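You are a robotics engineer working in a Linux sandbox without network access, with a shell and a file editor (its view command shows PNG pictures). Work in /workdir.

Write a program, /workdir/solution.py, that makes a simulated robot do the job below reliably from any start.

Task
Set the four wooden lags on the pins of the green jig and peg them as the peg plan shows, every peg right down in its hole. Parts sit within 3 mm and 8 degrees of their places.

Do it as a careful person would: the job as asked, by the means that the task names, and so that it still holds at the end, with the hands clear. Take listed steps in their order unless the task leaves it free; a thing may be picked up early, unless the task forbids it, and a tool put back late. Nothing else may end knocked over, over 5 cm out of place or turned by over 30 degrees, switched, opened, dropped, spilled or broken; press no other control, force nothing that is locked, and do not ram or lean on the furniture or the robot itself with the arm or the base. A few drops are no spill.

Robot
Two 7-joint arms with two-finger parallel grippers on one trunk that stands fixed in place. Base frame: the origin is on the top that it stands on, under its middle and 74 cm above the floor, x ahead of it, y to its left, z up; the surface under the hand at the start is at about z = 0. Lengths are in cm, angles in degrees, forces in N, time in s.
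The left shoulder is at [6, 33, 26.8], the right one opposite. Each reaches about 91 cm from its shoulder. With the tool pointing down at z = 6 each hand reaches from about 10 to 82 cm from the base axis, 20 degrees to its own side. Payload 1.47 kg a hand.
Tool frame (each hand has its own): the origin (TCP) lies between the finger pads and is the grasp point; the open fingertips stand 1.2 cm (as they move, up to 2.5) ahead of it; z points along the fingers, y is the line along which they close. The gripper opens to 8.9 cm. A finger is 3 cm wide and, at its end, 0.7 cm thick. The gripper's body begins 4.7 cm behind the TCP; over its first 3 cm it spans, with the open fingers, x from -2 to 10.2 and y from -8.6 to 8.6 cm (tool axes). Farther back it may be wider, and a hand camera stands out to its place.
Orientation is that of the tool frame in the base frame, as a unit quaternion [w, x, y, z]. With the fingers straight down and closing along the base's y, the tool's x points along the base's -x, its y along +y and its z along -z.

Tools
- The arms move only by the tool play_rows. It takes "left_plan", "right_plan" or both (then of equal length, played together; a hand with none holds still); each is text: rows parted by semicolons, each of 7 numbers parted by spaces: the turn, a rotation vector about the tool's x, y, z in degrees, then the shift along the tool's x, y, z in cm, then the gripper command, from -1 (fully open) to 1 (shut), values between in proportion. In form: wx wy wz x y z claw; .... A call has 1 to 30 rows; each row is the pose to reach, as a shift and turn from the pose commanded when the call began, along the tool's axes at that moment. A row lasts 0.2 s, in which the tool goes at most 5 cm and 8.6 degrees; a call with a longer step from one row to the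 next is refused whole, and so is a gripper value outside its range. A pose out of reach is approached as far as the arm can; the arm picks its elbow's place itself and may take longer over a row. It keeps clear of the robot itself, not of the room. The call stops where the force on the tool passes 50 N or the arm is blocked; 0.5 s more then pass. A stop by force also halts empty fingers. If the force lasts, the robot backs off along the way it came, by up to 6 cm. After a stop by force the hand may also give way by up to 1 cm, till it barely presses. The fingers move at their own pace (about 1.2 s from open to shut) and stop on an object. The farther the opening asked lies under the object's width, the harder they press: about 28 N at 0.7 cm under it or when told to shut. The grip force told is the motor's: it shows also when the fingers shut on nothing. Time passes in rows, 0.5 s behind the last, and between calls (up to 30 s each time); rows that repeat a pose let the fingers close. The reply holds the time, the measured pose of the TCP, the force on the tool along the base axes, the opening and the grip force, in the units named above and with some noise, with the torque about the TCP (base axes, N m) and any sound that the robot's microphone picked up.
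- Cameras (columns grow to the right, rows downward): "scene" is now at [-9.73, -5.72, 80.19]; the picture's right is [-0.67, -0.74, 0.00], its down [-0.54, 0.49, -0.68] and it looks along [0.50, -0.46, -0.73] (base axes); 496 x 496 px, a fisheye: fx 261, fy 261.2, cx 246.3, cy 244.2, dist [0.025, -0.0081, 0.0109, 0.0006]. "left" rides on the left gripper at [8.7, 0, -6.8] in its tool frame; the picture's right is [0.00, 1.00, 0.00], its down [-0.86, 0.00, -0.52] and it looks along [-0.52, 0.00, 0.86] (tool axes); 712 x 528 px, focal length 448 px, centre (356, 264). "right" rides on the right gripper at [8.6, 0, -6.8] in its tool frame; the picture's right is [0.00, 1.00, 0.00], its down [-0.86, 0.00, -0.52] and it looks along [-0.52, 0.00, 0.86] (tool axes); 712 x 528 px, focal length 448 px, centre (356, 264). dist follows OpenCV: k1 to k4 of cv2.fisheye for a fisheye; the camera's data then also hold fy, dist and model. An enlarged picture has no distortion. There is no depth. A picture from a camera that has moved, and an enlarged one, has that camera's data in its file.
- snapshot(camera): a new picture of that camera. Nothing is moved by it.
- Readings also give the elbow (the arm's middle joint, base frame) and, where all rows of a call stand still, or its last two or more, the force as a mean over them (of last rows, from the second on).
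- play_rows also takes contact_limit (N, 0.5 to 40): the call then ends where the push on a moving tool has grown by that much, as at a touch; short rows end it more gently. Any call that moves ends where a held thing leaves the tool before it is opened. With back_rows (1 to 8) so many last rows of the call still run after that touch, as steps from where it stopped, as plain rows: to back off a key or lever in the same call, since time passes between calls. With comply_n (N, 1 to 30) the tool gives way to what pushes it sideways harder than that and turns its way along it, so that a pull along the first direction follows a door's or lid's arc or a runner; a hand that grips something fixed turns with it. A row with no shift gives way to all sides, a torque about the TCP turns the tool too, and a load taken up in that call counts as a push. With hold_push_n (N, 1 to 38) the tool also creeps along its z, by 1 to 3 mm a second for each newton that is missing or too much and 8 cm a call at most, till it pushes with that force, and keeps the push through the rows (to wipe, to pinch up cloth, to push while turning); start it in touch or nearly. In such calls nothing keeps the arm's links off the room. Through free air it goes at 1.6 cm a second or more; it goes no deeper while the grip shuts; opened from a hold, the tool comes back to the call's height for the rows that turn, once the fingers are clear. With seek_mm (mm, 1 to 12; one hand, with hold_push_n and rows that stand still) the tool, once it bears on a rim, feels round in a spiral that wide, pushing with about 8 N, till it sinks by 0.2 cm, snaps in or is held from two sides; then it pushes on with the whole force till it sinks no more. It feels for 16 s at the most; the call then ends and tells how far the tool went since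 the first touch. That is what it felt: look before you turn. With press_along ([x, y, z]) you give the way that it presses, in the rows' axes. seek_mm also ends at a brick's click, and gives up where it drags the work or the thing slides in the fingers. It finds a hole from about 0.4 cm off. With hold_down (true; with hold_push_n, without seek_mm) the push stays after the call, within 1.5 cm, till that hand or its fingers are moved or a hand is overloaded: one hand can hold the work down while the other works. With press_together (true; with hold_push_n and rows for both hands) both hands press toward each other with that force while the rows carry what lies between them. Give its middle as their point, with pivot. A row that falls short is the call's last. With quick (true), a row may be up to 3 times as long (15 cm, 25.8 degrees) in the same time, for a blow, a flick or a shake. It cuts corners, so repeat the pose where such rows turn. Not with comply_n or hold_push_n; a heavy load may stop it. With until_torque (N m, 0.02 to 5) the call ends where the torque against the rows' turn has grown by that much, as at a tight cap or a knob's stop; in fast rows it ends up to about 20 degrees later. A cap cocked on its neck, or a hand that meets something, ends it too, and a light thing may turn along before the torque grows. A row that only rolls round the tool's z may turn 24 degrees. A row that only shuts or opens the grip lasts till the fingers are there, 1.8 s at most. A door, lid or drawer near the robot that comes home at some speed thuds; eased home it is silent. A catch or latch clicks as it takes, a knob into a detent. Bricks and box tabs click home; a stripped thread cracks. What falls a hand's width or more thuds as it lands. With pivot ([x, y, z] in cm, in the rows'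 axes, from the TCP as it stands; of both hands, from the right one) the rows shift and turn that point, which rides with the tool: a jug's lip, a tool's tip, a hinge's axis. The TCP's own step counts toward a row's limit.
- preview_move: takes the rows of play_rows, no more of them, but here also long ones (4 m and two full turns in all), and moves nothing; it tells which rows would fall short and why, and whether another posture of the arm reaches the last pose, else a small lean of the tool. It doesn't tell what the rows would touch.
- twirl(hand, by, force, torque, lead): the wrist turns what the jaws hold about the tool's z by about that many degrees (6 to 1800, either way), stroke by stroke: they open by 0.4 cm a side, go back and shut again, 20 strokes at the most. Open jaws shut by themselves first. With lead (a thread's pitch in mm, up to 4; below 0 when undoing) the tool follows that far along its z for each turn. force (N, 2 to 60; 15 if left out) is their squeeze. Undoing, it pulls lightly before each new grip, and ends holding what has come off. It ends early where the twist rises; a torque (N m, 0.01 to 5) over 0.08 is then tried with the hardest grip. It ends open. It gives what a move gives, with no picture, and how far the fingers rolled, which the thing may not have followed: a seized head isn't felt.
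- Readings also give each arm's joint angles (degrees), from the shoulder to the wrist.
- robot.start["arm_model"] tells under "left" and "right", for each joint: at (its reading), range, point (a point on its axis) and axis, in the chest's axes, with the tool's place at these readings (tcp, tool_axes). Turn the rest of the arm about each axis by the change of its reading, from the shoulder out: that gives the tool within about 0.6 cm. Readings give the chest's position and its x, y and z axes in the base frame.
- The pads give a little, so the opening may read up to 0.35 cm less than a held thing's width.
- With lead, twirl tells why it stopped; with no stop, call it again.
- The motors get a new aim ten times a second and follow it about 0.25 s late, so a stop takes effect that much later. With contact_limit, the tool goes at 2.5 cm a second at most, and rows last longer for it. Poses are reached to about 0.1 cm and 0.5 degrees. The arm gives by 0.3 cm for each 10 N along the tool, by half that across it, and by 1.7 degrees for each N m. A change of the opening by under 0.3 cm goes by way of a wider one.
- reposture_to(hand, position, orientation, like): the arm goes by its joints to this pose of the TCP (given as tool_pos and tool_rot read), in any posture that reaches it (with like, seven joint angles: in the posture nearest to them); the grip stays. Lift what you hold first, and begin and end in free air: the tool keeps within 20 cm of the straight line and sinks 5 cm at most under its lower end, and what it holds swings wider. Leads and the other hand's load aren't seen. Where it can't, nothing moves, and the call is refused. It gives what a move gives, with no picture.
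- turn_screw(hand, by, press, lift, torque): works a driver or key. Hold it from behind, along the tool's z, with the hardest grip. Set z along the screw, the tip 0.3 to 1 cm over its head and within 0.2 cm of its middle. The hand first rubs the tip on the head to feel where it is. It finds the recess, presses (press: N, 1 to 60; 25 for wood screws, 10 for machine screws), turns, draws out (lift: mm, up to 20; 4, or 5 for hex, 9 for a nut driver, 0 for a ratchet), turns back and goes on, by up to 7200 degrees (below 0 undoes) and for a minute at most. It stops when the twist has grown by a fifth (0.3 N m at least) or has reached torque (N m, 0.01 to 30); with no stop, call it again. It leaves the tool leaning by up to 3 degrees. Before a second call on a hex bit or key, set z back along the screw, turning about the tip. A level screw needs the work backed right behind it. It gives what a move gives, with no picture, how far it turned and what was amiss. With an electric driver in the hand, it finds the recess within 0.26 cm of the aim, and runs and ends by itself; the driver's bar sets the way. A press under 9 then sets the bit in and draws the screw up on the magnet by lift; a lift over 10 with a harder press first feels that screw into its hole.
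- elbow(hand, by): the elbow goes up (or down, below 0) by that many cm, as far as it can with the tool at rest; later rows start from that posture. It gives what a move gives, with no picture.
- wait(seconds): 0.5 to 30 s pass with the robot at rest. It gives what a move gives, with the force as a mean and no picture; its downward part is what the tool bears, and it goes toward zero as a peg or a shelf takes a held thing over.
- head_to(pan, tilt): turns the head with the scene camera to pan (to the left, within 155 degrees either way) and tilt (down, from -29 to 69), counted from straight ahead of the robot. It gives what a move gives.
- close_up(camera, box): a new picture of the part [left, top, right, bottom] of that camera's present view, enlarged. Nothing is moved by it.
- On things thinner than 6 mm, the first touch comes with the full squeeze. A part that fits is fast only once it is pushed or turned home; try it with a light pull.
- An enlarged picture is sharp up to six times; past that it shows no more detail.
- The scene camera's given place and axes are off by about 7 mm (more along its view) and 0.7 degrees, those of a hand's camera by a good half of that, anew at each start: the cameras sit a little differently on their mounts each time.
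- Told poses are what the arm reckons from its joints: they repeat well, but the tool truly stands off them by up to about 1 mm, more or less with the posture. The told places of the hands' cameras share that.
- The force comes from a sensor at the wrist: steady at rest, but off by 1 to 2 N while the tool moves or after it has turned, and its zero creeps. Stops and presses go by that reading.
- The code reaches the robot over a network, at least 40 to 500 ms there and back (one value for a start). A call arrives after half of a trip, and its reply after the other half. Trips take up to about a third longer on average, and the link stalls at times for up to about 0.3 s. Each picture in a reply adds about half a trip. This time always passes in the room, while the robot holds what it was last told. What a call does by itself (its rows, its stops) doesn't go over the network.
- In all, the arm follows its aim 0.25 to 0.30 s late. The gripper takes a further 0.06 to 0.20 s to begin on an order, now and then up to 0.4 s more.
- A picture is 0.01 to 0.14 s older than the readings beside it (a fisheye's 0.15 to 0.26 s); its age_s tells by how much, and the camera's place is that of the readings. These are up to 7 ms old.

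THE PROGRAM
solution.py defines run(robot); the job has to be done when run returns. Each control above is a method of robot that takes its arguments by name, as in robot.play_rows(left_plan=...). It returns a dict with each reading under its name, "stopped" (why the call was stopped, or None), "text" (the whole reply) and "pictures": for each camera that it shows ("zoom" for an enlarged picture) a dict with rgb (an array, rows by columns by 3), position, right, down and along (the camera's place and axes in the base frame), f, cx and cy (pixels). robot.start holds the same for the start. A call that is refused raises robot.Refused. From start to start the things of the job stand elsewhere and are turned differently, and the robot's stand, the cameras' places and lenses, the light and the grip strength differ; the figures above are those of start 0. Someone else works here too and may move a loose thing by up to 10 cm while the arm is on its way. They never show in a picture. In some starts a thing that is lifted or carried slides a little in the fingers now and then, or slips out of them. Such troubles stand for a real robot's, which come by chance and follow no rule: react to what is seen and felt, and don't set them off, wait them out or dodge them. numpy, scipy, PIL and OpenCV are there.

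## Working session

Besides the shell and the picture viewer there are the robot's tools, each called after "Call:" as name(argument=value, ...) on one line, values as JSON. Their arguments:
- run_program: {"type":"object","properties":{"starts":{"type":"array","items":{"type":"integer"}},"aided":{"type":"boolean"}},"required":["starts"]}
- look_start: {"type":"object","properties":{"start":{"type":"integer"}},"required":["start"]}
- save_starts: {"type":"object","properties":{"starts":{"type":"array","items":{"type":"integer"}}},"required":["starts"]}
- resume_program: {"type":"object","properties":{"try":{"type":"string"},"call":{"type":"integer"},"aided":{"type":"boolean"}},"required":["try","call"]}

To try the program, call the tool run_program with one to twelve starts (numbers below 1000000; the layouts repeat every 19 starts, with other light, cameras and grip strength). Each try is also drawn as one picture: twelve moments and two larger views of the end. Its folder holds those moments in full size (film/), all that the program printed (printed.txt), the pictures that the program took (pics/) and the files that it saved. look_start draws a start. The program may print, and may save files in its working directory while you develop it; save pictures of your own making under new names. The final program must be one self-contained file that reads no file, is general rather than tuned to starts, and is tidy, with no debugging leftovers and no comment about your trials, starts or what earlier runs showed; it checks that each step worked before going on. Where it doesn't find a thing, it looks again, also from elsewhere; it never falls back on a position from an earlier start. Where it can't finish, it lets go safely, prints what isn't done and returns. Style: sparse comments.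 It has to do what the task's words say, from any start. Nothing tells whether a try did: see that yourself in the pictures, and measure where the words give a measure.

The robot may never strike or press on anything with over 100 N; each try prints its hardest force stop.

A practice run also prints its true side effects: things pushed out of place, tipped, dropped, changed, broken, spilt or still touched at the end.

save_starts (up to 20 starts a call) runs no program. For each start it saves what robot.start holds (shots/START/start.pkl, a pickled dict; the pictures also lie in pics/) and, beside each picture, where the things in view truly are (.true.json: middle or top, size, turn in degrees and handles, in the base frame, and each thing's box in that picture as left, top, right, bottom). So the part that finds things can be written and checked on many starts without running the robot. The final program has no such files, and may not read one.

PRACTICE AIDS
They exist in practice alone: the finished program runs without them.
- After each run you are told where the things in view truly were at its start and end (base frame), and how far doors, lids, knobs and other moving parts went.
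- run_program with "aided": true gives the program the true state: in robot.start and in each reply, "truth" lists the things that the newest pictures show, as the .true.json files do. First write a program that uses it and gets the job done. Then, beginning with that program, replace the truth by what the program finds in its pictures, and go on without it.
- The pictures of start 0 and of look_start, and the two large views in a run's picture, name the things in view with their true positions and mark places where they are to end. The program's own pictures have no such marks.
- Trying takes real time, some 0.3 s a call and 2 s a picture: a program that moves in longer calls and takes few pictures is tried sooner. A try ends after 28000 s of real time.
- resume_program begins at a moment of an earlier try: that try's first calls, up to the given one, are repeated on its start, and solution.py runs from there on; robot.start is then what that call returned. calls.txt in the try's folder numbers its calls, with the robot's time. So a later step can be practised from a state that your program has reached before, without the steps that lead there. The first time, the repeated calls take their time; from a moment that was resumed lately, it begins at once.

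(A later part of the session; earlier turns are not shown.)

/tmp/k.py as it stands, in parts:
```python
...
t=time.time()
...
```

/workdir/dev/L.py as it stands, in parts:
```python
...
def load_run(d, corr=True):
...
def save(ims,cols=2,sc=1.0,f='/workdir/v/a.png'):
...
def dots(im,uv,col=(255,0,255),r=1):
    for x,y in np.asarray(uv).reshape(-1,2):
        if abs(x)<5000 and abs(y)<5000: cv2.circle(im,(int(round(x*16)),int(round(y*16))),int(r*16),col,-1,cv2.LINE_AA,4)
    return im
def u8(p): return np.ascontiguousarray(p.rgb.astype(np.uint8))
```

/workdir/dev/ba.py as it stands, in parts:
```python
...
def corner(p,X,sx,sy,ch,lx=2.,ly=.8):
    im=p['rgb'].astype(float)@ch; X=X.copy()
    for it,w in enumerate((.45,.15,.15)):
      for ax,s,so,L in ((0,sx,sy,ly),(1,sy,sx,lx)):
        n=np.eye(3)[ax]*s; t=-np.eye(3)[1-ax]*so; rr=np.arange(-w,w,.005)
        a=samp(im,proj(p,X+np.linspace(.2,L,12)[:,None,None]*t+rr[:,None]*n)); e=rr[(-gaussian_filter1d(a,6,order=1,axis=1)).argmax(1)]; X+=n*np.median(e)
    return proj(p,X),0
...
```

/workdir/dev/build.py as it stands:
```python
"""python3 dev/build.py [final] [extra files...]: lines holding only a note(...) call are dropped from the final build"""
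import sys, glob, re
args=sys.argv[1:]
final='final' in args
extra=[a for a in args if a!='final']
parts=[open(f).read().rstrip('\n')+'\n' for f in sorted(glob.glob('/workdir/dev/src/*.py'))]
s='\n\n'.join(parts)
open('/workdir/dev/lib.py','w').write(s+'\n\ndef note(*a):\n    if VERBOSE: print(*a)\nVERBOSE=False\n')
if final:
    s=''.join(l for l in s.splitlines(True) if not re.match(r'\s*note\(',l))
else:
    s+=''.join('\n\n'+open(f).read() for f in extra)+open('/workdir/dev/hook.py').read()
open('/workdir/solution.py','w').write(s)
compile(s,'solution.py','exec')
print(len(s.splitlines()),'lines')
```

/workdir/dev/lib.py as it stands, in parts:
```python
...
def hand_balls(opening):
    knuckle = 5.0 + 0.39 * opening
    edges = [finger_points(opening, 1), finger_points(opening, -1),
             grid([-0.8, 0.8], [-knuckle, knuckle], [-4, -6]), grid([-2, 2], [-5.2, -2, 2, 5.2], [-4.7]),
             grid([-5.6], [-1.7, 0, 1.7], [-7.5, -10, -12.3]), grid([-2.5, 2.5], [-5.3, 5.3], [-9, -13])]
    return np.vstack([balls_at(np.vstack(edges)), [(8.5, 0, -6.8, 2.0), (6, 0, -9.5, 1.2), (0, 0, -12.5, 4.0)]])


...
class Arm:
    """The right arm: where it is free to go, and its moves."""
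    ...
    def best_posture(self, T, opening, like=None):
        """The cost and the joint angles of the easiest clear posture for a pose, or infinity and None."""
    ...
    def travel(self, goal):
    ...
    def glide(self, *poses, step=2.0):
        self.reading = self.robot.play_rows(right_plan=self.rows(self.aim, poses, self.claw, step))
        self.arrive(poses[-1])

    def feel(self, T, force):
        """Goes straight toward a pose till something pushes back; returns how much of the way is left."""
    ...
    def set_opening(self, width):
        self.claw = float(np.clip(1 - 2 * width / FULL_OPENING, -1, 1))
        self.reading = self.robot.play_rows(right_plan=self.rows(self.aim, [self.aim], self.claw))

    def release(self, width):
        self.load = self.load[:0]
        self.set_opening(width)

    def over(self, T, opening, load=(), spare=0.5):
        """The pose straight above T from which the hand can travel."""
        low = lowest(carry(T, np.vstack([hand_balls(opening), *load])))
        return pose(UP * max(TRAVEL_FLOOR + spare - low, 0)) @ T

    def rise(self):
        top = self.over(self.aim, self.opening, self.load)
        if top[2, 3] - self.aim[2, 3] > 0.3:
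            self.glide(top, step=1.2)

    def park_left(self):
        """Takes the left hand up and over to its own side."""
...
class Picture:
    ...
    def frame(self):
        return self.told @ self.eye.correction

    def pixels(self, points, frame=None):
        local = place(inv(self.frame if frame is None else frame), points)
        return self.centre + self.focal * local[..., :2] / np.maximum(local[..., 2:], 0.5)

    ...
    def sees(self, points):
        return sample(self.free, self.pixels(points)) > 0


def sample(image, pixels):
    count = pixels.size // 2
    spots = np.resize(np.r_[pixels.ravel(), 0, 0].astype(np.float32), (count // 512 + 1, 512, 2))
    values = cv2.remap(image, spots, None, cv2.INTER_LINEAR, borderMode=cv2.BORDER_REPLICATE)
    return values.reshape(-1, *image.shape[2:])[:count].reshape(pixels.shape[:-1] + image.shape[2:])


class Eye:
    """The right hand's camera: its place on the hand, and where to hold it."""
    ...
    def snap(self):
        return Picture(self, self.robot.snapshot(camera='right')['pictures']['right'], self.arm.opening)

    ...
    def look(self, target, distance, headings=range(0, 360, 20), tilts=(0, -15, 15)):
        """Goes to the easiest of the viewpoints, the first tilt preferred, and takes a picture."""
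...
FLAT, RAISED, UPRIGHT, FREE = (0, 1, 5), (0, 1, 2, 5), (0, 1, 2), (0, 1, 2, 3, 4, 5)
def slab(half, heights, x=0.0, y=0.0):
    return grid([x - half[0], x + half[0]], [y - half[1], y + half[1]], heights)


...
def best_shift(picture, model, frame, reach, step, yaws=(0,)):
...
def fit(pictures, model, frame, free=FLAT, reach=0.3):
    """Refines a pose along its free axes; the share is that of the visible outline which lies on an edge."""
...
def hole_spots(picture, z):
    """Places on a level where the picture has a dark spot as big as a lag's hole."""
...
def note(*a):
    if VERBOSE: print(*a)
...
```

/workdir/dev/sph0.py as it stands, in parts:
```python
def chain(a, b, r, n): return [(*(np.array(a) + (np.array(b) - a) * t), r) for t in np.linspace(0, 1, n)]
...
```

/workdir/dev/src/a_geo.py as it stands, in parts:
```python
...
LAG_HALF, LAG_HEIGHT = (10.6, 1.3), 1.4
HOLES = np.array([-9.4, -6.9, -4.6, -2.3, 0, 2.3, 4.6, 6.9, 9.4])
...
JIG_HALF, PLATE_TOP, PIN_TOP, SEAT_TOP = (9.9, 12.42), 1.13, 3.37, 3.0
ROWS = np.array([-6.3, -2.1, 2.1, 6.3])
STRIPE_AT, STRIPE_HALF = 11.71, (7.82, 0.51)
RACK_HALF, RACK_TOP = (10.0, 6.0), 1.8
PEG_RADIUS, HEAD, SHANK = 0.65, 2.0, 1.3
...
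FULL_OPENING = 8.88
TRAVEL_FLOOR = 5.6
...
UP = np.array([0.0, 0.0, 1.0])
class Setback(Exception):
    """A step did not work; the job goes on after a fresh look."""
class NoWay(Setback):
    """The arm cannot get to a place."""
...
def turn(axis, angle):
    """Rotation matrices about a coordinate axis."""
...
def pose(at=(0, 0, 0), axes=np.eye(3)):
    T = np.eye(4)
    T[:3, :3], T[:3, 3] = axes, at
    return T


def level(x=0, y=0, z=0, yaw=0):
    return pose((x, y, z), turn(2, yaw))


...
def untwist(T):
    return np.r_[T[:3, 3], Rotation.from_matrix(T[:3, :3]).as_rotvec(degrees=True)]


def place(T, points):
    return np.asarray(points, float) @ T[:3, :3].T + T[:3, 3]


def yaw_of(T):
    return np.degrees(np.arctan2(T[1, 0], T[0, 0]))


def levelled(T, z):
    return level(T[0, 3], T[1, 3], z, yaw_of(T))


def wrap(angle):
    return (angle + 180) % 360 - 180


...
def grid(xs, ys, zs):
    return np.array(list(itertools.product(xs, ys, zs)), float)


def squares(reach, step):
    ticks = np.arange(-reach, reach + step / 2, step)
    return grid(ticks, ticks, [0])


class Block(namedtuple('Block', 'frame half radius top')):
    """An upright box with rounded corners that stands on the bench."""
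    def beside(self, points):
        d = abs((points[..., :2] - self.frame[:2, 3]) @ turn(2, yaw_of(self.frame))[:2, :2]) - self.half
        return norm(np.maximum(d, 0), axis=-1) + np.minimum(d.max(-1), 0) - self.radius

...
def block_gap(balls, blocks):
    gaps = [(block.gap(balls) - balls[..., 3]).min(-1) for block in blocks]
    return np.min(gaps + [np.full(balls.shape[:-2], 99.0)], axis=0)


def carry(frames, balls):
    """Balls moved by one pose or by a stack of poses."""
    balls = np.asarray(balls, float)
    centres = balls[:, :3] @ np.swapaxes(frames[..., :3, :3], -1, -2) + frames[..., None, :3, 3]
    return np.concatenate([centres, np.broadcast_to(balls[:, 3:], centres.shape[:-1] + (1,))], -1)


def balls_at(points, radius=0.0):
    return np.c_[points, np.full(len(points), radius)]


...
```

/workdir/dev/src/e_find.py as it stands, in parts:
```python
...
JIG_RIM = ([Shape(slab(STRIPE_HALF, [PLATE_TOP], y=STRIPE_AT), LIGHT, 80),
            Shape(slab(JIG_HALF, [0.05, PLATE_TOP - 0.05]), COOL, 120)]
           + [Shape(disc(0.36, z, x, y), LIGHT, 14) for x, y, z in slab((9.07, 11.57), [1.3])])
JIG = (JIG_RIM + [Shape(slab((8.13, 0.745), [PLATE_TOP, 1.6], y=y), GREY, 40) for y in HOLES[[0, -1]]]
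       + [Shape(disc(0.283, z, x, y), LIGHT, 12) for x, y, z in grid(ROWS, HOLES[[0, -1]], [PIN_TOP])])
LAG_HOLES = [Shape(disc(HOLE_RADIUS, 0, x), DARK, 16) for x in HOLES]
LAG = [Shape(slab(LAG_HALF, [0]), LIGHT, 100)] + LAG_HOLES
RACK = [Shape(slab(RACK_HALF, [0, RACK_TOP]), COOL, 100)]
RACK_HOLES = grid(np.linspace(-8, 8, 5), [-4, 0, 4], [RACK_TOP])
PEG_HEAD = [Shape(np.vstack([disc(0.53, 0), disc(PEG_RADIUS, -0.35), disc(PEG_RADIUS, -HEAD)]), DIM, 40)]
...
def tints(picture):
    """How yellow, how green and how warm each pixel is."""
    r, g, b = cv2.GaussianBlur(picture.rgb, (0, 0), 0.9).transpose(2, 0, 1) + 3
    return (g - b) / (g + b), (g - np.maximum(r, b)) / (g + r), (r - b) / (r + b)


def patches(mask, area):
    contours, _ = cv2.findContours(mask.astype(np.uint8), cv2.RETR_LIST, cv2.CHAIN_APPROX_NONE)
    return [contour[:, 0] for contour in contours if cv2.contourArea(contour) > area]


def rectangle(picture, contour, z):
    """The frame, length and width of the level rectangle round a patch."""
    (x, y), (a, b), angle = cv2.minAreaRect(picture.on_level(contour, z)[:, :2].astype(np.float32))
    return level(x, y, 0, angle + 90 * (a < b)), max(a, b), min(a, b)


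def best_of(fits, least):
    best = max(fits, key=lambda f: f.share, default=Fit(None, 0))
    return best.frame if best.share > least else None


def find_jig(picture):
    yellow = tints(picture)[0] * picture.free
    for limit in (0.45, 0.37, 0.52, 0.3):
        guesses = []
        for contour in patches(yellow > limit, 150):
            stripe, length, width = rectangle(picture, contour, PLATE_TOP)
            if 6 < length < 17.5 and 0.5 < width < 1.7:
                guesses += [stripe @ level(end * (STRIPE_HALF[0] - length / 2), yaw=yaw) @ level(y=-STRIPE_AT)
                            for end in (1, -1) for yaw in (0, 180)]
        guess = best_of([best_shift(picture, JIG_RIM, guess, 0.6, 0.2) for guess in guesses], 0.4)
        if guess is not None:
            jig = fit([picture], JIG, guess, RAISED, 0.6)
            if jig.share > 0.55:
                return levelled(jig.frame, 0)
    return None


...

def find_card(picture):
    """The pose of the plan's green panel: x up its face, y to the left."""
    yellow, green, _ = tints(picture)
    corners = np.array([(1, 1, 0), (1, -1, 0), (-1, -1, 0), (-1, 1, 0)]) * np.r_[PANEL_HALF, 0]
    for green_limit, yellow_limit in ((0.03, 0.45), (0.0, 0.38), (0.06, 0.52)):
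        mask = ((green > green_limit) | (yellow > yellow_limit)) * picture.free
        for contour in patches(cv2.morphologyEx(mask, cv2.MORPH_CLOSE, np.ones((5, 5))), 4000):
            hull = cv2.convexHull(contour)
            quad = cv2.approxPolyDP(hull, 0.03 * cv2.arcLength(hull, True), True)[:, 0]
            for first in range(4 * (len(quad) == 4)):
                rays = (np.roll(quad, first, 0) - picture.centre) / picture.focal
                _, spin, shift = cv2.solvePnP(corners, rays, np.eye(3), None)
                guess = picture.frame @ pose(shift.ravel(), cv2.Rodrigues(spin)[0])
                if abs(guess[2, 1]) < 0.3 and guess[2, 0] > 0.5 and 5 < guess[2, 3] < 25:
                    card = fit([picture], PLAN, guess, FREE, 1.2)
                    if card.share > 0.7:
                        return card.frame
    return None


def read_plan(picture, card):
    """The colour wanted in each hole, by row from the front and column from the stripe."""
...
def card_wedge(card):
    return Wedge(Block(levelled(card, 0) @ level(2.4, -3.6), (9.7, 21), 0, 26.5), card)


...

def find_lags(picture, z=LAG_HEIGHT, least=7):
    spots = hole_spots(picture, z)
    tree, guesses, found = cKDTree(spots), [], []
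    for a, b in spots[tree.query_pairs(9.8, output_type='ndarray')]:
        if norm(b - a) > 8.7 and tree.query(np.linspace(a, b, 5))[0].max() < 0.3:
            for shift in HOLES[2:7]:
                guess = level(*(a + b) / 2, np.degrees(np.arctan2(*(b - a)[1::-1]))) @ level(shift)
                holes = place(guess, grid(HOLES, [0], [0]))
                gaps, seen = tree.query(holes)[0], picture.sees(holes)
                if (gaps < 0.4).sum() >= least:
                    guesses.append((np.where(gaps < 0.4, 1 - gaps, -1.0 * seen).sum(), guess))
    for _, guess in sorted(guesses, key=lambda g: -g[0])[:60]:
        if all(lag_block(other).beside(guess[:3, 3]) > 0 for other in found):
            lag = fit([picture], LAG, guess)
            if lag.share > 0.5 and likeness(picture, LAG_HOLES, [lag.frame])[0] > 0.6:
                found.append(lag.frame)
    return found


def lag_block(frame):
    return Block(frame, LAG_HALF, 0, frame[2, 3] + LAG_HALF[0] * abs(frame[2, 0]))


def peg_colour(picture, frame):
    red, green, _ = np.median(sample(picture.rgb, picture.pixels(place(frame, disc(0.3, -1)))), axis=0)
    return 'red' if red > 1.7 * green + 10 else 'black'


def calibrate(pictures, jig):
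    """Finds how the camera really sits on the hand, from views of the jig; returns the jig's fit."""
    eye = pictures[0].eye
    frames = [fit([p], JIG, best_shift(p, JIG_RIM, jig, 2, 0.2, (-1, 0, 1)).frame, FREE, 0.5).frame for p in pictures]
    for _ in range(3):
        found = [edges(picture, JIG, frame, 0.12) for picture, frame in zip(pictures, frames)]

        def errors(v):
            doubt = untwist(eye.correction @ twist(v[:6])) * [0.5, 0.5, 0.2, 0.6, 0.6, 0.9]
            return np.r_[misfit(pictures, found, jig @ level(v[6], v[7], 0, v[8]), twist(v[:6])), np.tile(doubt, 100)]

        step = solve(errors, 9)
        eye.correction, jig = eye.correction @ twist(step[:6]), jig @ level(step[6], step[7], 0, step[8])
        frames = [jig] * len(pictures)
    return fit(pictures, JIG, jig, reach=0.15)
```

```bash
cd /workdir && python3 - <<'E'
s=open('/workdir/dev/src/e_find.py').read()
a=s.index('def find_jig'); b=s.index('def find_card')
s=s[:a]+'''def find_jig(pictures):
    found = []
    for picture in pictures:
        yellow, _, warm = tints(picture)
        for contour in (c for limit in (0.3, 0.37, 0.45, 0.52) for c in patches(yellow * picture.free > limit, 150)):
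            stripe, length, width = rectangle(picture, contour, PLATE_TOP)
            if not (6 < length < 17.5 and 0.5 < width < 1.7):
                continue
            for end, yaw in itertools.product((1, -1), (0, 180)):
                guess = stripe @ level(end * (STRIPE_HALF[0] - length / 2), yaw=yaw) @ level(y=-STRIPE_AT)
                plate = place(guess, squares(9, 2) * [1, 1.2, 1] + PLATE_TOP * UP)
                if np.mean((sample(warm, picture.pixels(plate)) < 0.12) & picture.sees(plate)) > 0.5:
                    found.append(fit([picture], JIG, fit([picture], JIG_RIM, guess, RAISED, 1).frame, RAISED))
    jig = best_of(found, 0.55)
    return None if jig is None else levelled(jig, 0)


def find_rack(pictures):
    found = []
    for picture in pictures:
        _, green, warm = tints(picture)
        for limit in (0.06, 0.11, 0.16, 0.21, 0.26):
            grey = cv2.morphologyEx(((warm < limit) & (green < 0.03)) * picture.free, cv2.MORPH_OPEN, np.ones((5, 5)))
            for contour in patches(grey, 5000):
                guess, length, width = rectangle(picture, contour, RACK_TOP)
                if abs(length - 2 * RACK_HALF[0]) < 2 and abs(width - 2 * RACK_HALF[1]) < 2:
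                    found.append(fit([picture], RACK, guess, reach=0.9))
    return best_of(found, 0.6)


'''+s[b:]
s=s.replace("def find_lags(picture, z=LAG_HEIGHT, least=7):","def find_lags(picture, z, least):\n    \"\"\"Level lags of which at least so many holes show.\"\"\"")
open('/workdir/dev/src/e_find.py','w').write(s)
E
cat > dev/src/f_job.py <<'E'
# The job

Peg = namedtuple('Peg', 'frame colour')
Reach = namedtuple('Reach', 'cost tool joints')
OUT_OF_REACH = Reach(np.inf, None, None)
LAG_OPEN, LAG_RELEASE, PEG_OPEN, PEG_RELEASE = 3.9, 3.3, 2.5, 1.75
HALF_TURN = level(yaw=180)


def grip(x, z, lean):
    """A tool pose in a thing's frame, given by the place of the fingers' lower corner."""
    axes = turn(0, 180) @ turn(1, lean)
    return pose([x, 0, z] - axes @ [-1.5, 0, 2.5], axes)


def cheapest(reaches):
    return min(reaches, key=lambda reach: reach.cost, default=OUT_OF_REACH)


def raised(T, height):
    return pose(UP * height) @ T


def distance(a, b):
    return norm(a[:2, 3] - b[:2, 3])


class Job:
    def __init__(self, robot):
        self.arm = Arm(robot)
        self.eye = Eye(robot, self.arm)
        self.jig = self.rack = self.plan = None
        self.lags, self.pegs = [], []
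        self.seated, self.pegged = {}, set()

    # Looking round

    def around(self, radius, bearing, z=0):
        return self.arm.chain.shoulder * [1, 1, 0] + radius * turn(2, bearing)[:, 0] + z * UP

    def views(self, targets, height, **options):
        for target in targets:
            try:
                yield self.eye.look(target, height, **options)
            except NoWay:
                continue

    def sweep(self, height=44):
        stops = [(26, -55), (26, 0), (26, 55), (34, 25), (34, -30), (26, -90), (42, -60), (42, 60), (24, 85)]
        return self.views([self.around(*stop) for stop in stops], height)

    def get_bearings(self):
        pictures, jig = [], None
        for picture in self.sweep():
            pictures.append(picture)
            jig = find_jig(pictures[-3:]) if len(pictures) >= 3 else None
            if jig is not None:
                break
        else:
            raise Setback('the jig is not to be seen')
        note('jig', jig[:2, 3], yaw_of(jig))
        self.read_card(jig)
        middle = jig[:3, 3] + PLATE_TOP * UP
        close = [picture for height, heading, tilt in ((22, 0, -25), (28, 90, 0), (28, -90, 0))
                 for picture in self.views([middle], height, headings=heading + np.arange(-20, 21, 20), tilts=(tilt, tilt - 10))]
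        found = calibrate(close + [p for p in pictures if p.sees(place(jig, slab((6, 8), [1]))).all()], jig)
        note('calibrated', found.share, found.frame[:2, 3], yaw_of(found.frame), untwist(self.eye.correction))
        if len(close) < 2 or found.share < 0.5:
            self.eye.correction = np.eye(4)
            raise Setback('the views of the jig do not agree')
        self.jig = found.frame
        for picture in pictures:
            self.note_lags(picture)
        self.rack = find_rack(pictures)

    def read_card(self, jig):
        behind = place(jig, [24, 0, 0]) - self.arm.chain.shoulder
        for swing in (-4, -20, 12, -40, 32, -60, 52):
            bearing = np.degrees(np.arctan2(behind[1], behind[0])) + swing
            for picture in self.views([self.around(41, bearing, 11)], 47, headings=[bearing], tilts=(30, 20)):
                card = find_card(picture)
                self.plan = None if card is None else read_plan(picture, card)
                if self.plan:
                    note('card', card[:3, 3], yaw_of(card), ''.join(f'{r}{c}{v[0]} ' for (r, c), v in self.plan.items()))
                    self.arm.tall_things = [card_wedge(card)]
                    self.arm.floor, self.arm.far_edge = TRAVEL_FLOOR, card[0, 3] + 5
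                    return
        raise Setback('the peg plan is not to be seen')

    def note_lags(self, picture):
        for z in (LAG_HEIGHT,):
            for lag in find_lags(picture, z, len(HOLES)):
                self.lags = [other for other in self.lags if distance(other, lag) > 2] + [lag]

    def seek_lags(self):
        self.lags = []
        for picture in self.sweep():
            self.note_lags(picture)
            if len(self.lags) + len(self.seated) >= len(ROWS):
                break
        if not self.lags:
            raise Setback('no lag is to be seen')

    def seek_pegs(self):
        if self.rack is None:
            self.rack = next((rack for p in self.sweep() for rack in [find_rack([p])] if rack is not None), None)
        if self.rack is None:
            raise Setback('the peg rack is not to be seen')
        picture = self.eye.look(self.rack[:3, 3], 32)
        self.rack = find_rack([picture])
        if self.rack is None:
            raise Setback('the peg rack has moved')
        self.pegs = []
        for hole in place(self.rack, RACK_HOLES):
            peg = best_shift(picture, PEG_HEAD, pose(hole + HEAD * UP), 0.2, 0.05)
            if peg.share > 0.55:
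                self.pegs.append(Peg(peg.frame, peg_colour(picture, peg.frame)))
        note('rack', self.rack[:2, 3], ''.join(p.colour[0] for p in self.pegs))

    # Planning

    def seat(self, row, jig=None):
        return (self.jig if jig is None else jig) @ level(ROWS[row], 0, SEAT_TOP, -90)

    def socket(self, hole):
        """Where a peg stands that is right down in a hole."""
        row, column = hole
        return self.seated[row] @ level(HOLES[column + 1], 0, HEAD)

    def clutter(self, but=None):
        """The low things that the fingers have to miss."""
        pins = grid([x for row, x in enumerate(ROWS) if row not in self.seated], HOLES[[0, -1]], [0])
        pegs = [peg.frame for peg in self.pegs] + [self.socket(hole) for hole in self.pegged]
        parts = ([lag_block(lag) for lag in self.lags + list(self.seated.values())]
                 + [Block(peg, (0, 0), PEG_RADIUS, peg[2, 3]) for peg in pegs])
        return ([part for part in parts if but is None or norm(part.frame[:3, 3] - but[:3, 3]) > 1]
                + [Block(self.jig @ pose(pin), (0, 0), 0.4, PIN_TOP) for pin in pins]
                + [Block(self.jig, JIG_HALF, 0, PLATE_TOP)]
                + ([] if self.rack is None else [Block(self.rack, RACK_HALF, 0, RACK_TOP)]))

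    def reach(self, tool, opening, clutter, near=None):
        room = block_gap(carry(tool, hand_balls(opening)), clutter)
        cost, joints = self.arm.best_posture(tool, opening) if room > 0.05 else (np.inf, None)
        if joints is None:
            return OUT_OF_REACH
        _, joints = self.arm.best_posture(raised(tool, 5), opening, joints)
        if joints is None:
            return OUT_OF_REACH
        swing = abs(joints - (self.arm.joints if near is None else near)).max()
        return Reach(cost + 8 * max(0.35 - room, 0) + swing / 120, tool, joints)

    def hover(self, tool, like):
        _, joints = self.arm.best_posture(self.arm.over(tool, self.arm.opening, self.arm.load), self.arm.opening, like)
        if joints is None:
            raise NoWay('no posture over the place')
        self.arm.travel(joints)
        return self.eye.snap()

    def grasp(self, tool, width, load):
        arm = self.arm
        arm.glide(raised(tool, max(arm.aim[2, 3] - tool[2, 3] - 0.5, 0)))
        if arm.feel(tool, 8) > 0.25:
            raise Setback('the fingers met something on their way down')
        arm.set_opening(0)
        note('gripped', arm.opening, arm.reading['right_finger_force'], arm.reading['right_wrist_force'])
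        if not width - 0.4 < arm.opening < width + 0.25:
            raise Setback('the fingers did not close on the part')
        arm.load = load
        arm.rise()

    # Lags

    def plan_lag(self, row):
        options = []
        for lean, offset in itertools.product((25, 35, 42, 12), (0, -2, 2, -3.5, 3.5, -4.5, -5.5, -6.5, -7.5)):
            hold = grip(offset - 0.4, -1.2, lean)
            down = cheapest(self.reach(self.seat(row) @ end @ hold, LAG_RELEASE, self.clutter()) for end in (np.eye(4), HALF_TURN))
            for lag in self.lags if down.joints is not None else []:
                up = cheapest(self.reach(lag @ end @ hold, LAG_OPEN, self.clutter(lag), down.joints) for end in (np.eye(4), HALF_TURN))
                options.append((up.cost + down.cost + 0.7 * abs(offset) + abs(lean - 25) / 20, hold, up, down))
        cost, *best = min(options, key=lambda option: option[0], default=[np.inf])
        if np.isinf(cost):
            raise NoWay('no lag can be brought to its row')
        return best

    def set_lag(self, row):
        arm = self.arm
        hold, up, down = self.plan_lag(row)
        expected = up.tool @ inv(hold)
        note('LAG', row, expected[:2, 3], yaw_of(expected), 'hold', hold[:3, 3], np.degrees(np.arcsin(hold[0, 2])), up.joints, down.joints)
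        arm.set_opening(LAG_OPEN)
        picture = self.hover(up.tool, up.joints)
        self.lags = [lag for lag in self.lags if distance(lag, expected) > 1]
        if not any(distance(lag, expected) < 0.6 for lag in find_lags(picture, expected[2, 3], 4)):
            self.lags = []
            raise Setback('the lag has moved')
        lag = fit([picture], LAG, expected, reach=0.5)
        note('hover', lag.share, untwist(inv(expected) @ lag.frame))
        body = balls_at(place(inv(hold), grid(np.linspace(-10.6, 10.6, 12), [-1.3, 1.3], [-LAG_HEIGHT])))
        self.grasp(lag.frame @ hold, 2 * LAG_HALF[1], body)
        end = inv(self.seat(row)) @ down.tool @ inv(hold)
        picture = self.hover(down.tool, down.joints)
        for attempt in range(5):
            lag = fit([picture], LAG, picture.tool @ inv(hold), FREE, 0.6)
            jig = fit([picture], JIG_RIM, self.jig, reach=0.25)
            note('held', lag.share, untwist(hold @ inv(picture.tool) @ lag.frame), 'jig', jig.share, untwist(inv(self.jig) @ jig.frame))
            hold = inv(lag.frame) @ picture.tool
            seat = self.seat(row, jig.frame)
            goal = seat @ end @ hold
            arm.glide(raised(goal, 2.3))
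            left = arm.feel(raised(goal, -0.3), 8) - 0.3
            note('down', left, arm.reading['stopped'], arm.reading['right_wrist_force'], arm.reading['right_torque'])
            if left < 0.3:
                break
            arm.glide(raised(goal, 2.8))
            picture = self.eye.snap()
        else:
            raise Setback('the lag does not go on its pins')
        arm.release(LAG_RELEASE)
        arm.glide(raised(arm.aim, 5))
        picture = self.eye.snap()
        lag = fit([picture], LAG, seat, FREE)
        note('seated', lag.share, untwist(inv(seat) @ lag.frame))
        self.seated[row] = fit([picture], LAG, seat).frame

    # Pegs

    def plan_peg(self, hole):
        spins = [level(yaw=yaw) for yaw in range(0, 360, 10)]
        pegs = [peg for peg in self.pegs if peg.colour == self.plan[hole]]
        for peg in sorted(pegs, key=lambda peg: distance(peg.frame, self.jig)):
            options = []
            for extra, lean in ((0, 35), (1, 42)):
                hold = grip(-0.5, -1.7, lean)
                down = cheapest(self.reach(self.socket(hole) @ spin @ hold, PEG_RELEASE, self.clutter()) for spin in spins)
                up = cheapest(self.reach(peg.frame @ spin @ hold, PEG_OPEN, self.clutter(peg.frame), down.joints) for spin in spins)
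                options.append((up.cost + down.cost + extra, peg, hold, up, down))
            cost, *best = min(options, key=lambda option: option[0])
            if np.isfinite(cost):
                return best
        raise NoWay('no peg can be brought to its hole')

    def set_peg(self, hole):
        arm, row = self.arm, hole[0]
        peg, hold, up, down = self.plan_peg(hole)
        expected = up.tool @ inv(hold)
        note('PEG', hole, expected[:2, 3], yaw_of(expected), yaw_of(down.tool), np.degrees(np.arcsin(hold[0, 2])), down.joints)
        arm.set_opening(PEG_OPEN)
        picture = self.hover(up.tool, up.joints)
        self.pegs = [other for other in self.pegs if other is not peg]
        seen = fit([picture], PEG_HEAD, best_shift(picture, PEG_HEAD, expected, 0.5, 0.05).frame, (0, 1), 0.12)
        note('hover', seen.share, untwist(inv(expected) @ seen.frame)[:2])
        if seen.share < 0.4:
            raise Setback('the peg has moved')
        self.grasp(seen.frame @ hold, 2 * PEG_RADIUS, balls_at(place(inv(hold), [-(HEAD + SHANK) * UP])))
        spin = inv(self.socket(hole)) @ down.tool @ inv(hold)
        picture = self.hover(down.tool @ inv(hold) @ level(-1.0) @ hold, down.joints)
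        free = [shape for k, shape in enumerate(LAG_HOLES[1:-1]) if (row, k) not in self.pegged]
        for attempt in range(4):
            held = fit([picture], PEG_HEAD, picture.tool @ inv(hold), (0, 1), 0.3)
            lag = fit([picture], LAG[:1] + free, self.seated[row], reach=0.25)
            note('held', held.share, untwist(hold @ inv(picture.tool) @ held.frame)[:2], 'lag', lag.share, untwist(inv(self.seated[row]) @ lag.frame)[[0, 1, 5]])
            self.seated[row] = lag.frame
            goal = self.socket(hole) @ spin @ hold
            arm.glide(raised(goal, SHANK + 1.6), raised(goal, SHANK + 0.6))
            left = arm.feel(raised(goal, -0.5), 8) - 0.5
            note('down', left, arm.reading['stopped'], arm.reading['right_wrist_force'])
            if left < 0.6:
                break
            arm.rise()
            picture = self.eye.snap()
        else:
            raise Setback('the peg does not go into its hole')
        arm.release(PEG_RELEASE)
        arm.rise()
        check = fit([self.eye.snap()], PEG_HEAD, self.socket(hole), (0, 1), 0.2)
        note('check', check.share, untwist(inv(self.socket(hole)) @ check.frame)[:2])
        self.pegged.add(hole)

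    def work(self):
        if self.jig is None:
            self.get_bearings()
        for row in range(len(ROWS)):
            if row not in self.seated:
                if not self.lags:
                    self.seek_lags()
                self.set_lag(row)
        foot = self.arm.column.frame
        for hole in sorted(set(self.plan) - self.pegged, key=lambda hole: distance(self.socket(hole), foot)):
            if not any(peg.colour == self.plan[hole] for peg in self.pegs):
                self.arm.set_opening(FULL_OPENING)
                self.seek_pegs()
            self.set_peg(hole)
        self.arm.set_opening(FULL_OPENING)
        self.eye.look(self.jig[:3, 3], 30)


def run(robot):
    job = Job(robot)
    job.arm.park_left()
    job.work()
E
python3 dev/build.py
```

```text
1138 lines
```

Call:
run_program(starts=[0,1], aided=true)

```text
start 0: the program ran to its end; ended at 126 s after 63 calls; force stops 0; side effects: none; picture: runs/009_start0/film.png
truly, at the start (base frame, cm): dobby lag middle [8.2, -15.8, 0.7], turned -84.0 degrees; black peg middle [13.0, -60.5, 2.2], turned -90.0 degrees; black peg middle [13.0, -64.5, 2.2], turned -90.0 degrees; black peg middle [13.0, -68.5, 2.2], turned -90.0 degrees; red peg middle [29.0, -64.5, 2.2], turned -90.0 degrees; dobby lag middle [18.1, -14.0, 0.7], turned -93.0 degrees; black peg middle [17.0, -60.5, 2.2], turned -90.0 degrees; black peg middle [17.0, -64.5, 2.2], turned -90.0 degrees; black peg middle [17.0, -68.5, 2.2], turned -90.0 degrees; dobby lag middle [25.7, -18.2, 0.7], turned -91.0 degrees; black peg middle [21.0, -60.5, 2.2], turned -90.0 degrees; black peg middle [21.0, -64.5, 2.2], turned -90.0 degrees; black peg middle [21.0, -68.5, 2.2], turned -90.0 degrees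; dobby lag middle [33.9, -24.4, 0.7], turned -72.0 degrees; black peg middle [25.0, -60.5, 2.2], turned -90.0 degrees; black peg middle [25.0, -64.5, 2.2], turned -90.0 degrees
truly, at the end (base frame, cm): dobby lag middle [8.2, -15.8, 0.7], turned -84.0 degrees; dobby lag middle [25.1, -43.0, 2.3], turned 90.0 degrees; dobby lag middle [20.9, -43.1, 2.3], turned 90.0 degrees; red spool middle [-11.5, 3.0, 1.1], turned 0.0 degrees; mailer right front ear middle [-19.6, 2.2, 0.2], turned to -0.0 degrees (shut 90.0, open 0.0); mailer right side middle [-19.6, 11.3, 0.2], turned to 0.0 degrees (shut 90.0, open 0.0); green spool middle [-11.5, 19.0, 1.1], turned 0.0 degrees; mailer inner wall middle [-31.0, -2.7, 0.2], turned to 0.0 degrees (shut 90.0, open 0.0); mailer wall top middle [-31.0, -0.2, 0.2], turned to -0.0 degrees (shut 90.0, open 0.0); mailer front wall middle [-31.0, 2.4, 0.2], turned to -0.0 degrees (shut 90.0, open 0.0)
truly, parts that move: mailer right front ear turns from 90 (shut) to 0 (open) degrees: -0 at the start, -0 to -0 on the way, -0 at the end; mailer right side turns from 90 (shut) to 0 (open) degrees: 0 at the start, 0 to 0 on the way, 0 at the end; mailer inner wall turns from 90 (shut) to 0 (open) degrees: 0 at the start, 0 to 0 on the way, 0 at the end; mailer wall top turns from 90 (shut) to 0 (open) degrees: -0 at the start, -0 to -0 on the way, -0 at the end; mailer front wall turns from 90 (shut) to 0 (open) degrees: -0 at the start, -0 to -0 on the way, -0 at the end
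Traceback (most recent call last):
  File "solution.py", line 1130, in run
    _run(r)
    ~~~~^^^
  File "solution.py", line 1068, in run
    job.work()
    ~~~~~~~~^^
  File "solution.py", line 1054, in work
    self.set_lag(row)
    ~~~~~~~~~~~~^^^^^
  File "solution.py", line 963, in set_lag
    raise Setback('the lag has moved')
<run_path>.Setback: the lag has moved

start 1: the program ran to its end; ended at 43 s after 20 calls; force stops 0; side effects: lag3 is still touched; picture: runs/009_start1/film.png
truly, at the start (base frame, cm): dobby lag middle [11.2, -11.0, 0.7], turned -98.0 degrees; black peg middle [13.0, -50.5, 2.2], turned -90.0 degrees; black peg middle [13.0, -54.5, 2.2], turned -90.0 degrees; black peg middle [13.0, -58.5, 2.2], turned -90.0 degrees; red peg middle [29.0, -54.5, 2.2], turned -90.0 degrees; dobby lag middle [18.9, -6.2, 0.7], turned -87.0 degrees; black peg middle [17.0, -50.5, 2.2], turned -90.0 degrees; black peg middle [17.0, -54.5, 2.2], turned -90.0 degrees; black peg middle [17.0, -58.5, 2.2], turned -90.0 degrees; dobby lag middle [24.6, -4.2, 0.7], turned -89.0 degrees; black peg middle [21.0, -50.5, 2.2], turned -90.0 degrees; black peg middle [21.0, -54.5, 2.2], turned -90.0 degrees; black peg middle [21.0, -58.5, 2.2], turned -90.0 degrees; dobby lag middle [30.5, -5.8, 0.7], turned -94.0 degrees; black peg middle [25.0, -50.5, 2.2], turned -90.0 degrees; black peg middle [25.0, -54.5, 2.2], turned -90.0 degrees
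truly, at the end (base frame, cm): dobby lag middle [11.2, -11.0, 0.7], turned -98.0 degrees; dobby lag middle [18.9, -6.2, 0.7], turned -87.0 degrees; dobby lag middle [24.6, -4.2, 0.7], turned -89.0 degrees; dobby lag middle [34.6, -1.9, 0.7], turned -89.0 degrees; peg plan middle [49.1, -34.5, 13.3], turned -100.0 degrees; red spool middle [-11.5, 13.0, 1.1], turned 0.0 degrees
Traceback (most recent call last):
  File "solution.py", line 1130, in run
    _run(r)
    ~~~~^^^
  File "solution.py", line 1068, in run
    job.work()
    ~~~~~~~~^^
  File "solution.py", line 1054, in work
    self.set_lag(row)
    ~~~~~~~~~~~~^^^^^
  File "solution.py", line 967, in set_lag
    self.grasp(lag.frame @ hold, 2 * LAG_HALF[1], body)
    ~~~~~~~~~~^^^^^^^^^^^^^^^^^^^^^^^^^^^^^^^^^^^^^^^^^
  File "solution.py", line 930, in grasp
    raise Setback('the fingers met something on their way down')
<run_path>.Setback: the fingers met something on their way down
```

```bash
cd /workdir; cat runs/009_start0/notes.txt | cut -c1-250 | head -70; echo; cat runs/009_start1/notes.txt | cut -c1-250 | head -40
```

```text
[10s c7 p3] jig [ 22.89 -42.57] 0.06
[16s c9 p4] card [ 47.27 -46.16  13.97] 2.96 00b 01b 04b 06r 11b 12b 15b 22b 23b 24b 30b 33b 35b 
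[31s c15 p7] calibrated 0.85 [ 22.93 -43.02] -0.23 [-0.1  -0.49  0.9  -0.19 -0.27  0.12]
[31s c15 p7] LAG 0 [ 33.78 -24.4 ] 107.31 hold [-0.1  0.   1.7] 25.00 [  -1.18  -13.17    4.08  158.79   35.45   46.93 -132.  ] [ -61.37  -38.3     0.13  171.89   12.73   69.09 -158.  ]
[40s c18 p8] hover 1.00 [ 0.08 -0.07  0.    0.    0.    0.1 ]
[46s c21 p8] gripped 2.60 28.10 [0.4, -0.2, 0.0]
[50s c24 p9] held 0.93 [ 0.01  0.01 -0.01 -0.11  0.12 -0.01] jig 0.79 [-0.01  0.    0.    0.    0.   -0.02]
[54s c26 p9] down -0.01 stopped in row 11 (right hand): the force on the tool changed by as much as was asked; the commanded pose now lies on the row's line, as far along as the tool got [0.3, 0.7, 0.5] [-0.03, 0.0, 0.05]
[56s c29 p10] seated 0.97 [-0.    0.01 -0.07  0.74 -0.27  0.1 ]
[56s c29 p10] LAG 1 [ 25.61 -18.24] -91.38 hold [-0.1  0.   1.7] 25.00 [ 50.08 -12.37  -0.59 156.45 -18.63  57.23 154.  ] [ -52.08  -31.49   -0.04  168.21   16.78   64.4  -152.  ]
[65s c32 p11] hover 1.00 [ 0.1 -0.   0.   0.   0.   0.1]
[71s c35 p11] gripped 2.60 27.90 [0.3, 0.0, 0.3]
[80s c39 p12] held 0.96 [-0.06  0.01 -0.05 -0.21  0.14 -0.08] jig 0.81 [0.   0.   0.   0.   0.   0.04]
[84s c41 p12] down -0.00 stopped in row 11 (right hand): the force on the tool changed by as much as was asked; the commanded pose now lies on the row's line, as far along as the tool got [0.1, 0.1, 0.4] [-0.06, -0.05, 0.02]
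[87s c44 p13] seated 0.97 [-0.05 -0.   -0.06  0.48 -0.29 -0.21]
[87s c44 p13] LAG 2 [ 18.07 -13.96] -93.43 hold [-0.1  0.   1.7] 25.00 [ 56.78 -12.88   9.   156.35  -7.95  60.03 164.  ] [ -45.81  -24.28    1.25  163.49   20.83   60.59 -148.  ]
[96s c48 p14] hover 0.99 [ 0.11 -0.06  0.   -0.   -0.    0.06]
[102s c51 p14] gripped 2.60 28.00 [-0.4, -0.3, 1.2]
[112s c55 p15] held 0.96 [-0.06  0.01 -0.01 -0.23  0.17 -0.11] jig 0.81 [0.03 0.06 0.   0.   0.   0.02]
[116s c57 p15] down -0.02 stopped in row 11 (right hand): the force on the tool changed by as much as was asked; the commanded pose now lies on the row's line, as far along as the tool got [0.1, 0.1, 0.4] [0.1, 0.01, 0.05]
[118s c60 p16] seated 0.97 [ 0.02  0.   -0.05  0.6  -0.26 -0.06]
[118s c60 p16] LAG 3 [  8.2  -15.72] -84.16 hold [-0.1  0.   1.7] 25.00 [ 49.74 -28.47  40.8  164.08  14.14  64.27 158.  ] [ -38.31  -17.19   -0.33  158.05   23.01   57.47 -144.  ]
[126s c63 p17] Traceback (most recent call last):
  File "solution.py", line 1130, in run
    _run(r)
    ~~~~^^^
  File "solution.py", line 1068, in run
    job.work()
    ~~~~~~~~^^
  File "solution.py", line 1054, in work
    self.set_lag(row)
    ~~~~~~~~~~~~^^^^^
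  File "solution.py", line 963, in set_lag
    raise Setback('the lag has moved')
<run_path>.Setback: the lag has moved

[126s c63 p17] END cpu 5.96

[11s c7 p3] jig [ 23.09 -33.19] 0.06
[18s c9 p4] card [ 47.49 -30.61  13.6 ] -9.50 00b 01b 04b 06r 11b 12b 15b 22b 23b 24b 30b 33b 35b 
[34s c15 p7] calibrated 0.84 [ 23.09 -33.05] -0.14 [ 0.18 -0.09  0.24 -0.39 -0.22  0.15]
[34s c15 p7] LAG 0 [30.52 -5.82] -93.71 hold [-7.46  0.    1.66] 42.00 [ 69.22  34.19  -7.59  97.71 -12.1   87.33 160.  ] [ 49.82 -22.69  15.74 165.86 -12.48  74.57 160.  ]
[39s c18 p8] hover 1.00 [ 0.04 -0.03  0.    0.   -0.    0.01]
[43s c20 p8] Traceback (most recent call last):
  File "solution.py", line 1130, in run
    _run(r)
    ~~~~^^^
  File "solution.py", line 1068, in run
    job.work()
    ~~~~~~~~^^
  File "solution.py", line 1054, in work
    self.set_lag(row)
    ~~~~~~~~~~~~^^^^^
  File "solution.py", line 967, in set_lag
    self.grasp(lag.frame @ hold, 2 * LAG_HALF[1], body)
    ~~~~~~~~~~^^^^^^^^^^^^^^^^^^^^^^^^^^^^^^^^^^^^^^^^^
  File "solution.py", line 930, in grasp
    raise Setback('the fingers met something on their way down')
<run_path>.Setback: the fingers met something on their way down

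[43s c20 p8] END cpu 3.13
```

```bash
cd /workdir && python3 - <<'E'
import sys; sys.path.insert(0,'dev')
from L import *
R=load_run('009_start0'); R1=load_run('009_start1')
p=R.P[17]; im=dots(u8(p),p.pixels(hole_spots(p,1.4)),r=3)
save([R.P[8].rgb,R.P[9].rgb,R.P[15].rgb,R.P[16].rgb,im,R1.P[8].rgb],3,.7)
for e in R1.log[-4:]: print(e['name'],{k:e['out'].get(k) for k in('time','stopped','right_tool_pos','right_wrist_force')},[t['centre'] for t in e['out']['truth'] if 'lag' in t['name']])
E
```

```text
reposture_to {'time': 38.9, 'stopped': None, 'right_tool_pos': [31.02, 1.69, 8.8], 'right_wrist_force': [-0.3, 0.9, -0.9]} [[11.2, -11.0, 0.7], [18.9, -6.2, 0.7], [24.6, -4.2, 0.7], [30.5, -5.8, 0.7]]
snapshot {'time': None, 'stopped': None, 'right_tool_pos': None, 'right_wrist_force': None} [[11.2, -11.0, 0.7], [18.9, -6.2, 0.7], [24.6, -4.2, 0.7], [30.5, -5.8, 0.7]]
play_rows {'time': 40.1, 'stopped': None, 'right_tool_pos': [30.96, 1.56, 8.26], 'right_wrist_force': [-0.6, 1.6, -1.5]} [[11.2, -11.0, 0.7], [18.9, -6.2, 0.7], [24.6, -4.2, 0.7], [30.5, -5.8, 0.7]]
play_rows {'time': 43.2, 'stopped': "stopped in row 12 (right hand): the force on the tool changed by as much as was asked; the commanded pose now lies on the row's line, as far along as the tool got", 'right_tool_pos': [30.95, 1.56, 4.27], 'right_wrist_force': [-0.2, -0.7, 1.7]} [[11.2, -11.0, 0.7], [18.9, -6.2, 0.7], [24.6, -4.2, 0.7], [34.6, -1.9, 0.7]]
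```

View /workdir/v/a.png

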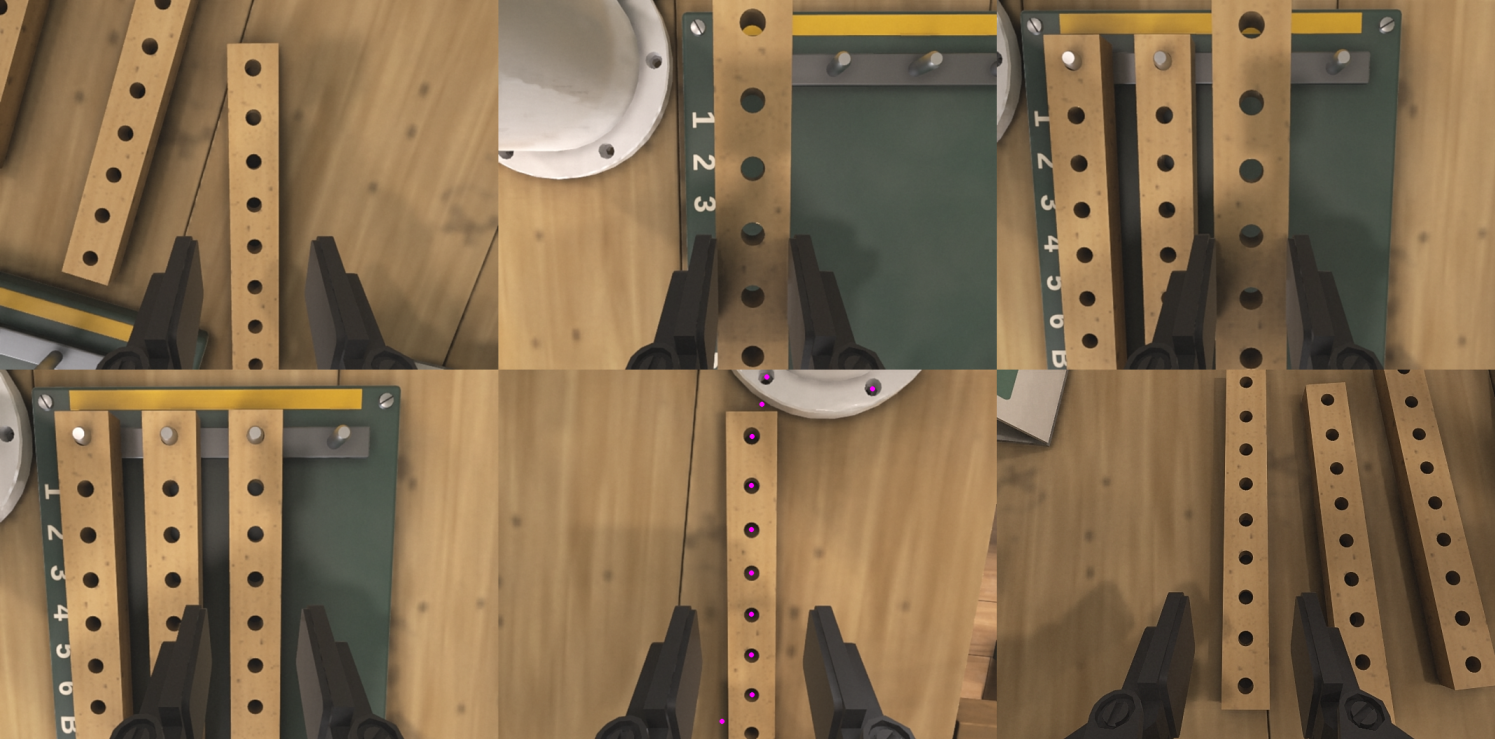

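```bash
cd /workdir && python3 - <<'E'
s=open('/workdir/dev/src/e_find.py').read()
a=s.index('def find_lags'); b=s.index('def lag_block')
s=s[:a]+'''def find_lags(picture, z, least):
    """Level lags of which at least so many holes show."""
    spots = hole_spots(picture, z)
    tree, guesses, found = cKDTree(spots), [], []
    for a, b in spots[tree.query_pairs(9.8, output_type='ndarray')]:
        if norm(b - a) > 8.7 and tree.query(np.linspace(a, b, 5))[0].max() < 0.3:
            for shift in HOLES[2:7]:
                guess = level(*(a + b) / 2, np.degrees(np.arctan2(*(b - a)[1::-1]))) @ level(shift)
                matched = (tree.query(place(guess, grid(HOLES, [0], [0])))[0] < 0.45).sum()
                if matched >= least and all(distance(guess, other) > 0.4 for other in guesses):
                    guesses.append(guess)
    for lag in sorted((fit([picture], LAG, guess) for guess in guesses), key=lambda f: -f.share):
        if lag.share > 0.6 and all(lag_block(other).beside(lag.frame[:3, 3]) > 0 for other in found):
            found.append(lag.frame)
    return found


'''+s[b:]
open('/workdir/dev/src/e_find.py','w').write(s)
s=open('/workdir/dev/src/f_job.py').read()
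a=s.index('def raised'); b=s.index('class Job')
moved=s[a:b]; s=s[:a]+s[b:]
s=s.replace("arm.reading['stopped'], ","bool(arm.reading['stopped']), ")
s=s.replace("        self.lags = []\n        for picture in self.sweep():","        self.lags = []\n        self.arm.set_opening(FULL_OPENING)\n        for picture in itertools.chain(self.views([self.arm.aim[:3, 3] * [1, 1, 0]], 40), self.sweep()):")
s=s.replace('''    job.work()
''','''    for _ in range(3):
        try:
            job.work()
            break
        except Setback as setback:
            note('SETBACK', setback, job.arm.reading['text'][-300:] if 'sound' in job.arm.reading['text'] else '')
            print(setback)
            job.arm.release(job.arm.opening + 0.6)
            job.arm.rise()
            job.lags, job.pegs = [], []
            job.arm.set_opening(FULL_OPENING)
            job.eye.look(job.jig[:3, 3], 40)
''')
open('/workdir/dev/src/f_job.py','w').write(s)
s=open('/workdir/dev/src/a_geo.py').read()
s=s.replace('def wrap(',moved+'def wrap(')
open('/workdir/dev/src/a_geo.py','w').write(s)
E
python3 dev/build.py; python3 - <<'E'
import sys,time; sys.path.insert(0,'dev')
from L import *
R=load_run('009_start0')
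for k,l in ((17,5),(8,5),(3,9),(2,5)):
    t=time.time(); print([f[:2,3] for f in find_lags(R.P[k],1.4,l)],time.time()-t)
E
```

```text
1147 lines
[array([  8.089, -15.88 ])] 0.12051844596862793
[array([ 33.821, -24.303]), array([ 25.669, -18.136])] 0.1996934413909912
[array([ 18.073, -13.962]), array([  8.197, -15.723]), array([ 25.611, -18.242]), array([ 33.78 , -24.396])] 0.06925320625305176
[array([  8.207, -15.797]), array([ 25.644, -18.244]), array([ 18.077, -13.985]), array([ 33.83 , -24.385])] 0.40672922134399414
```

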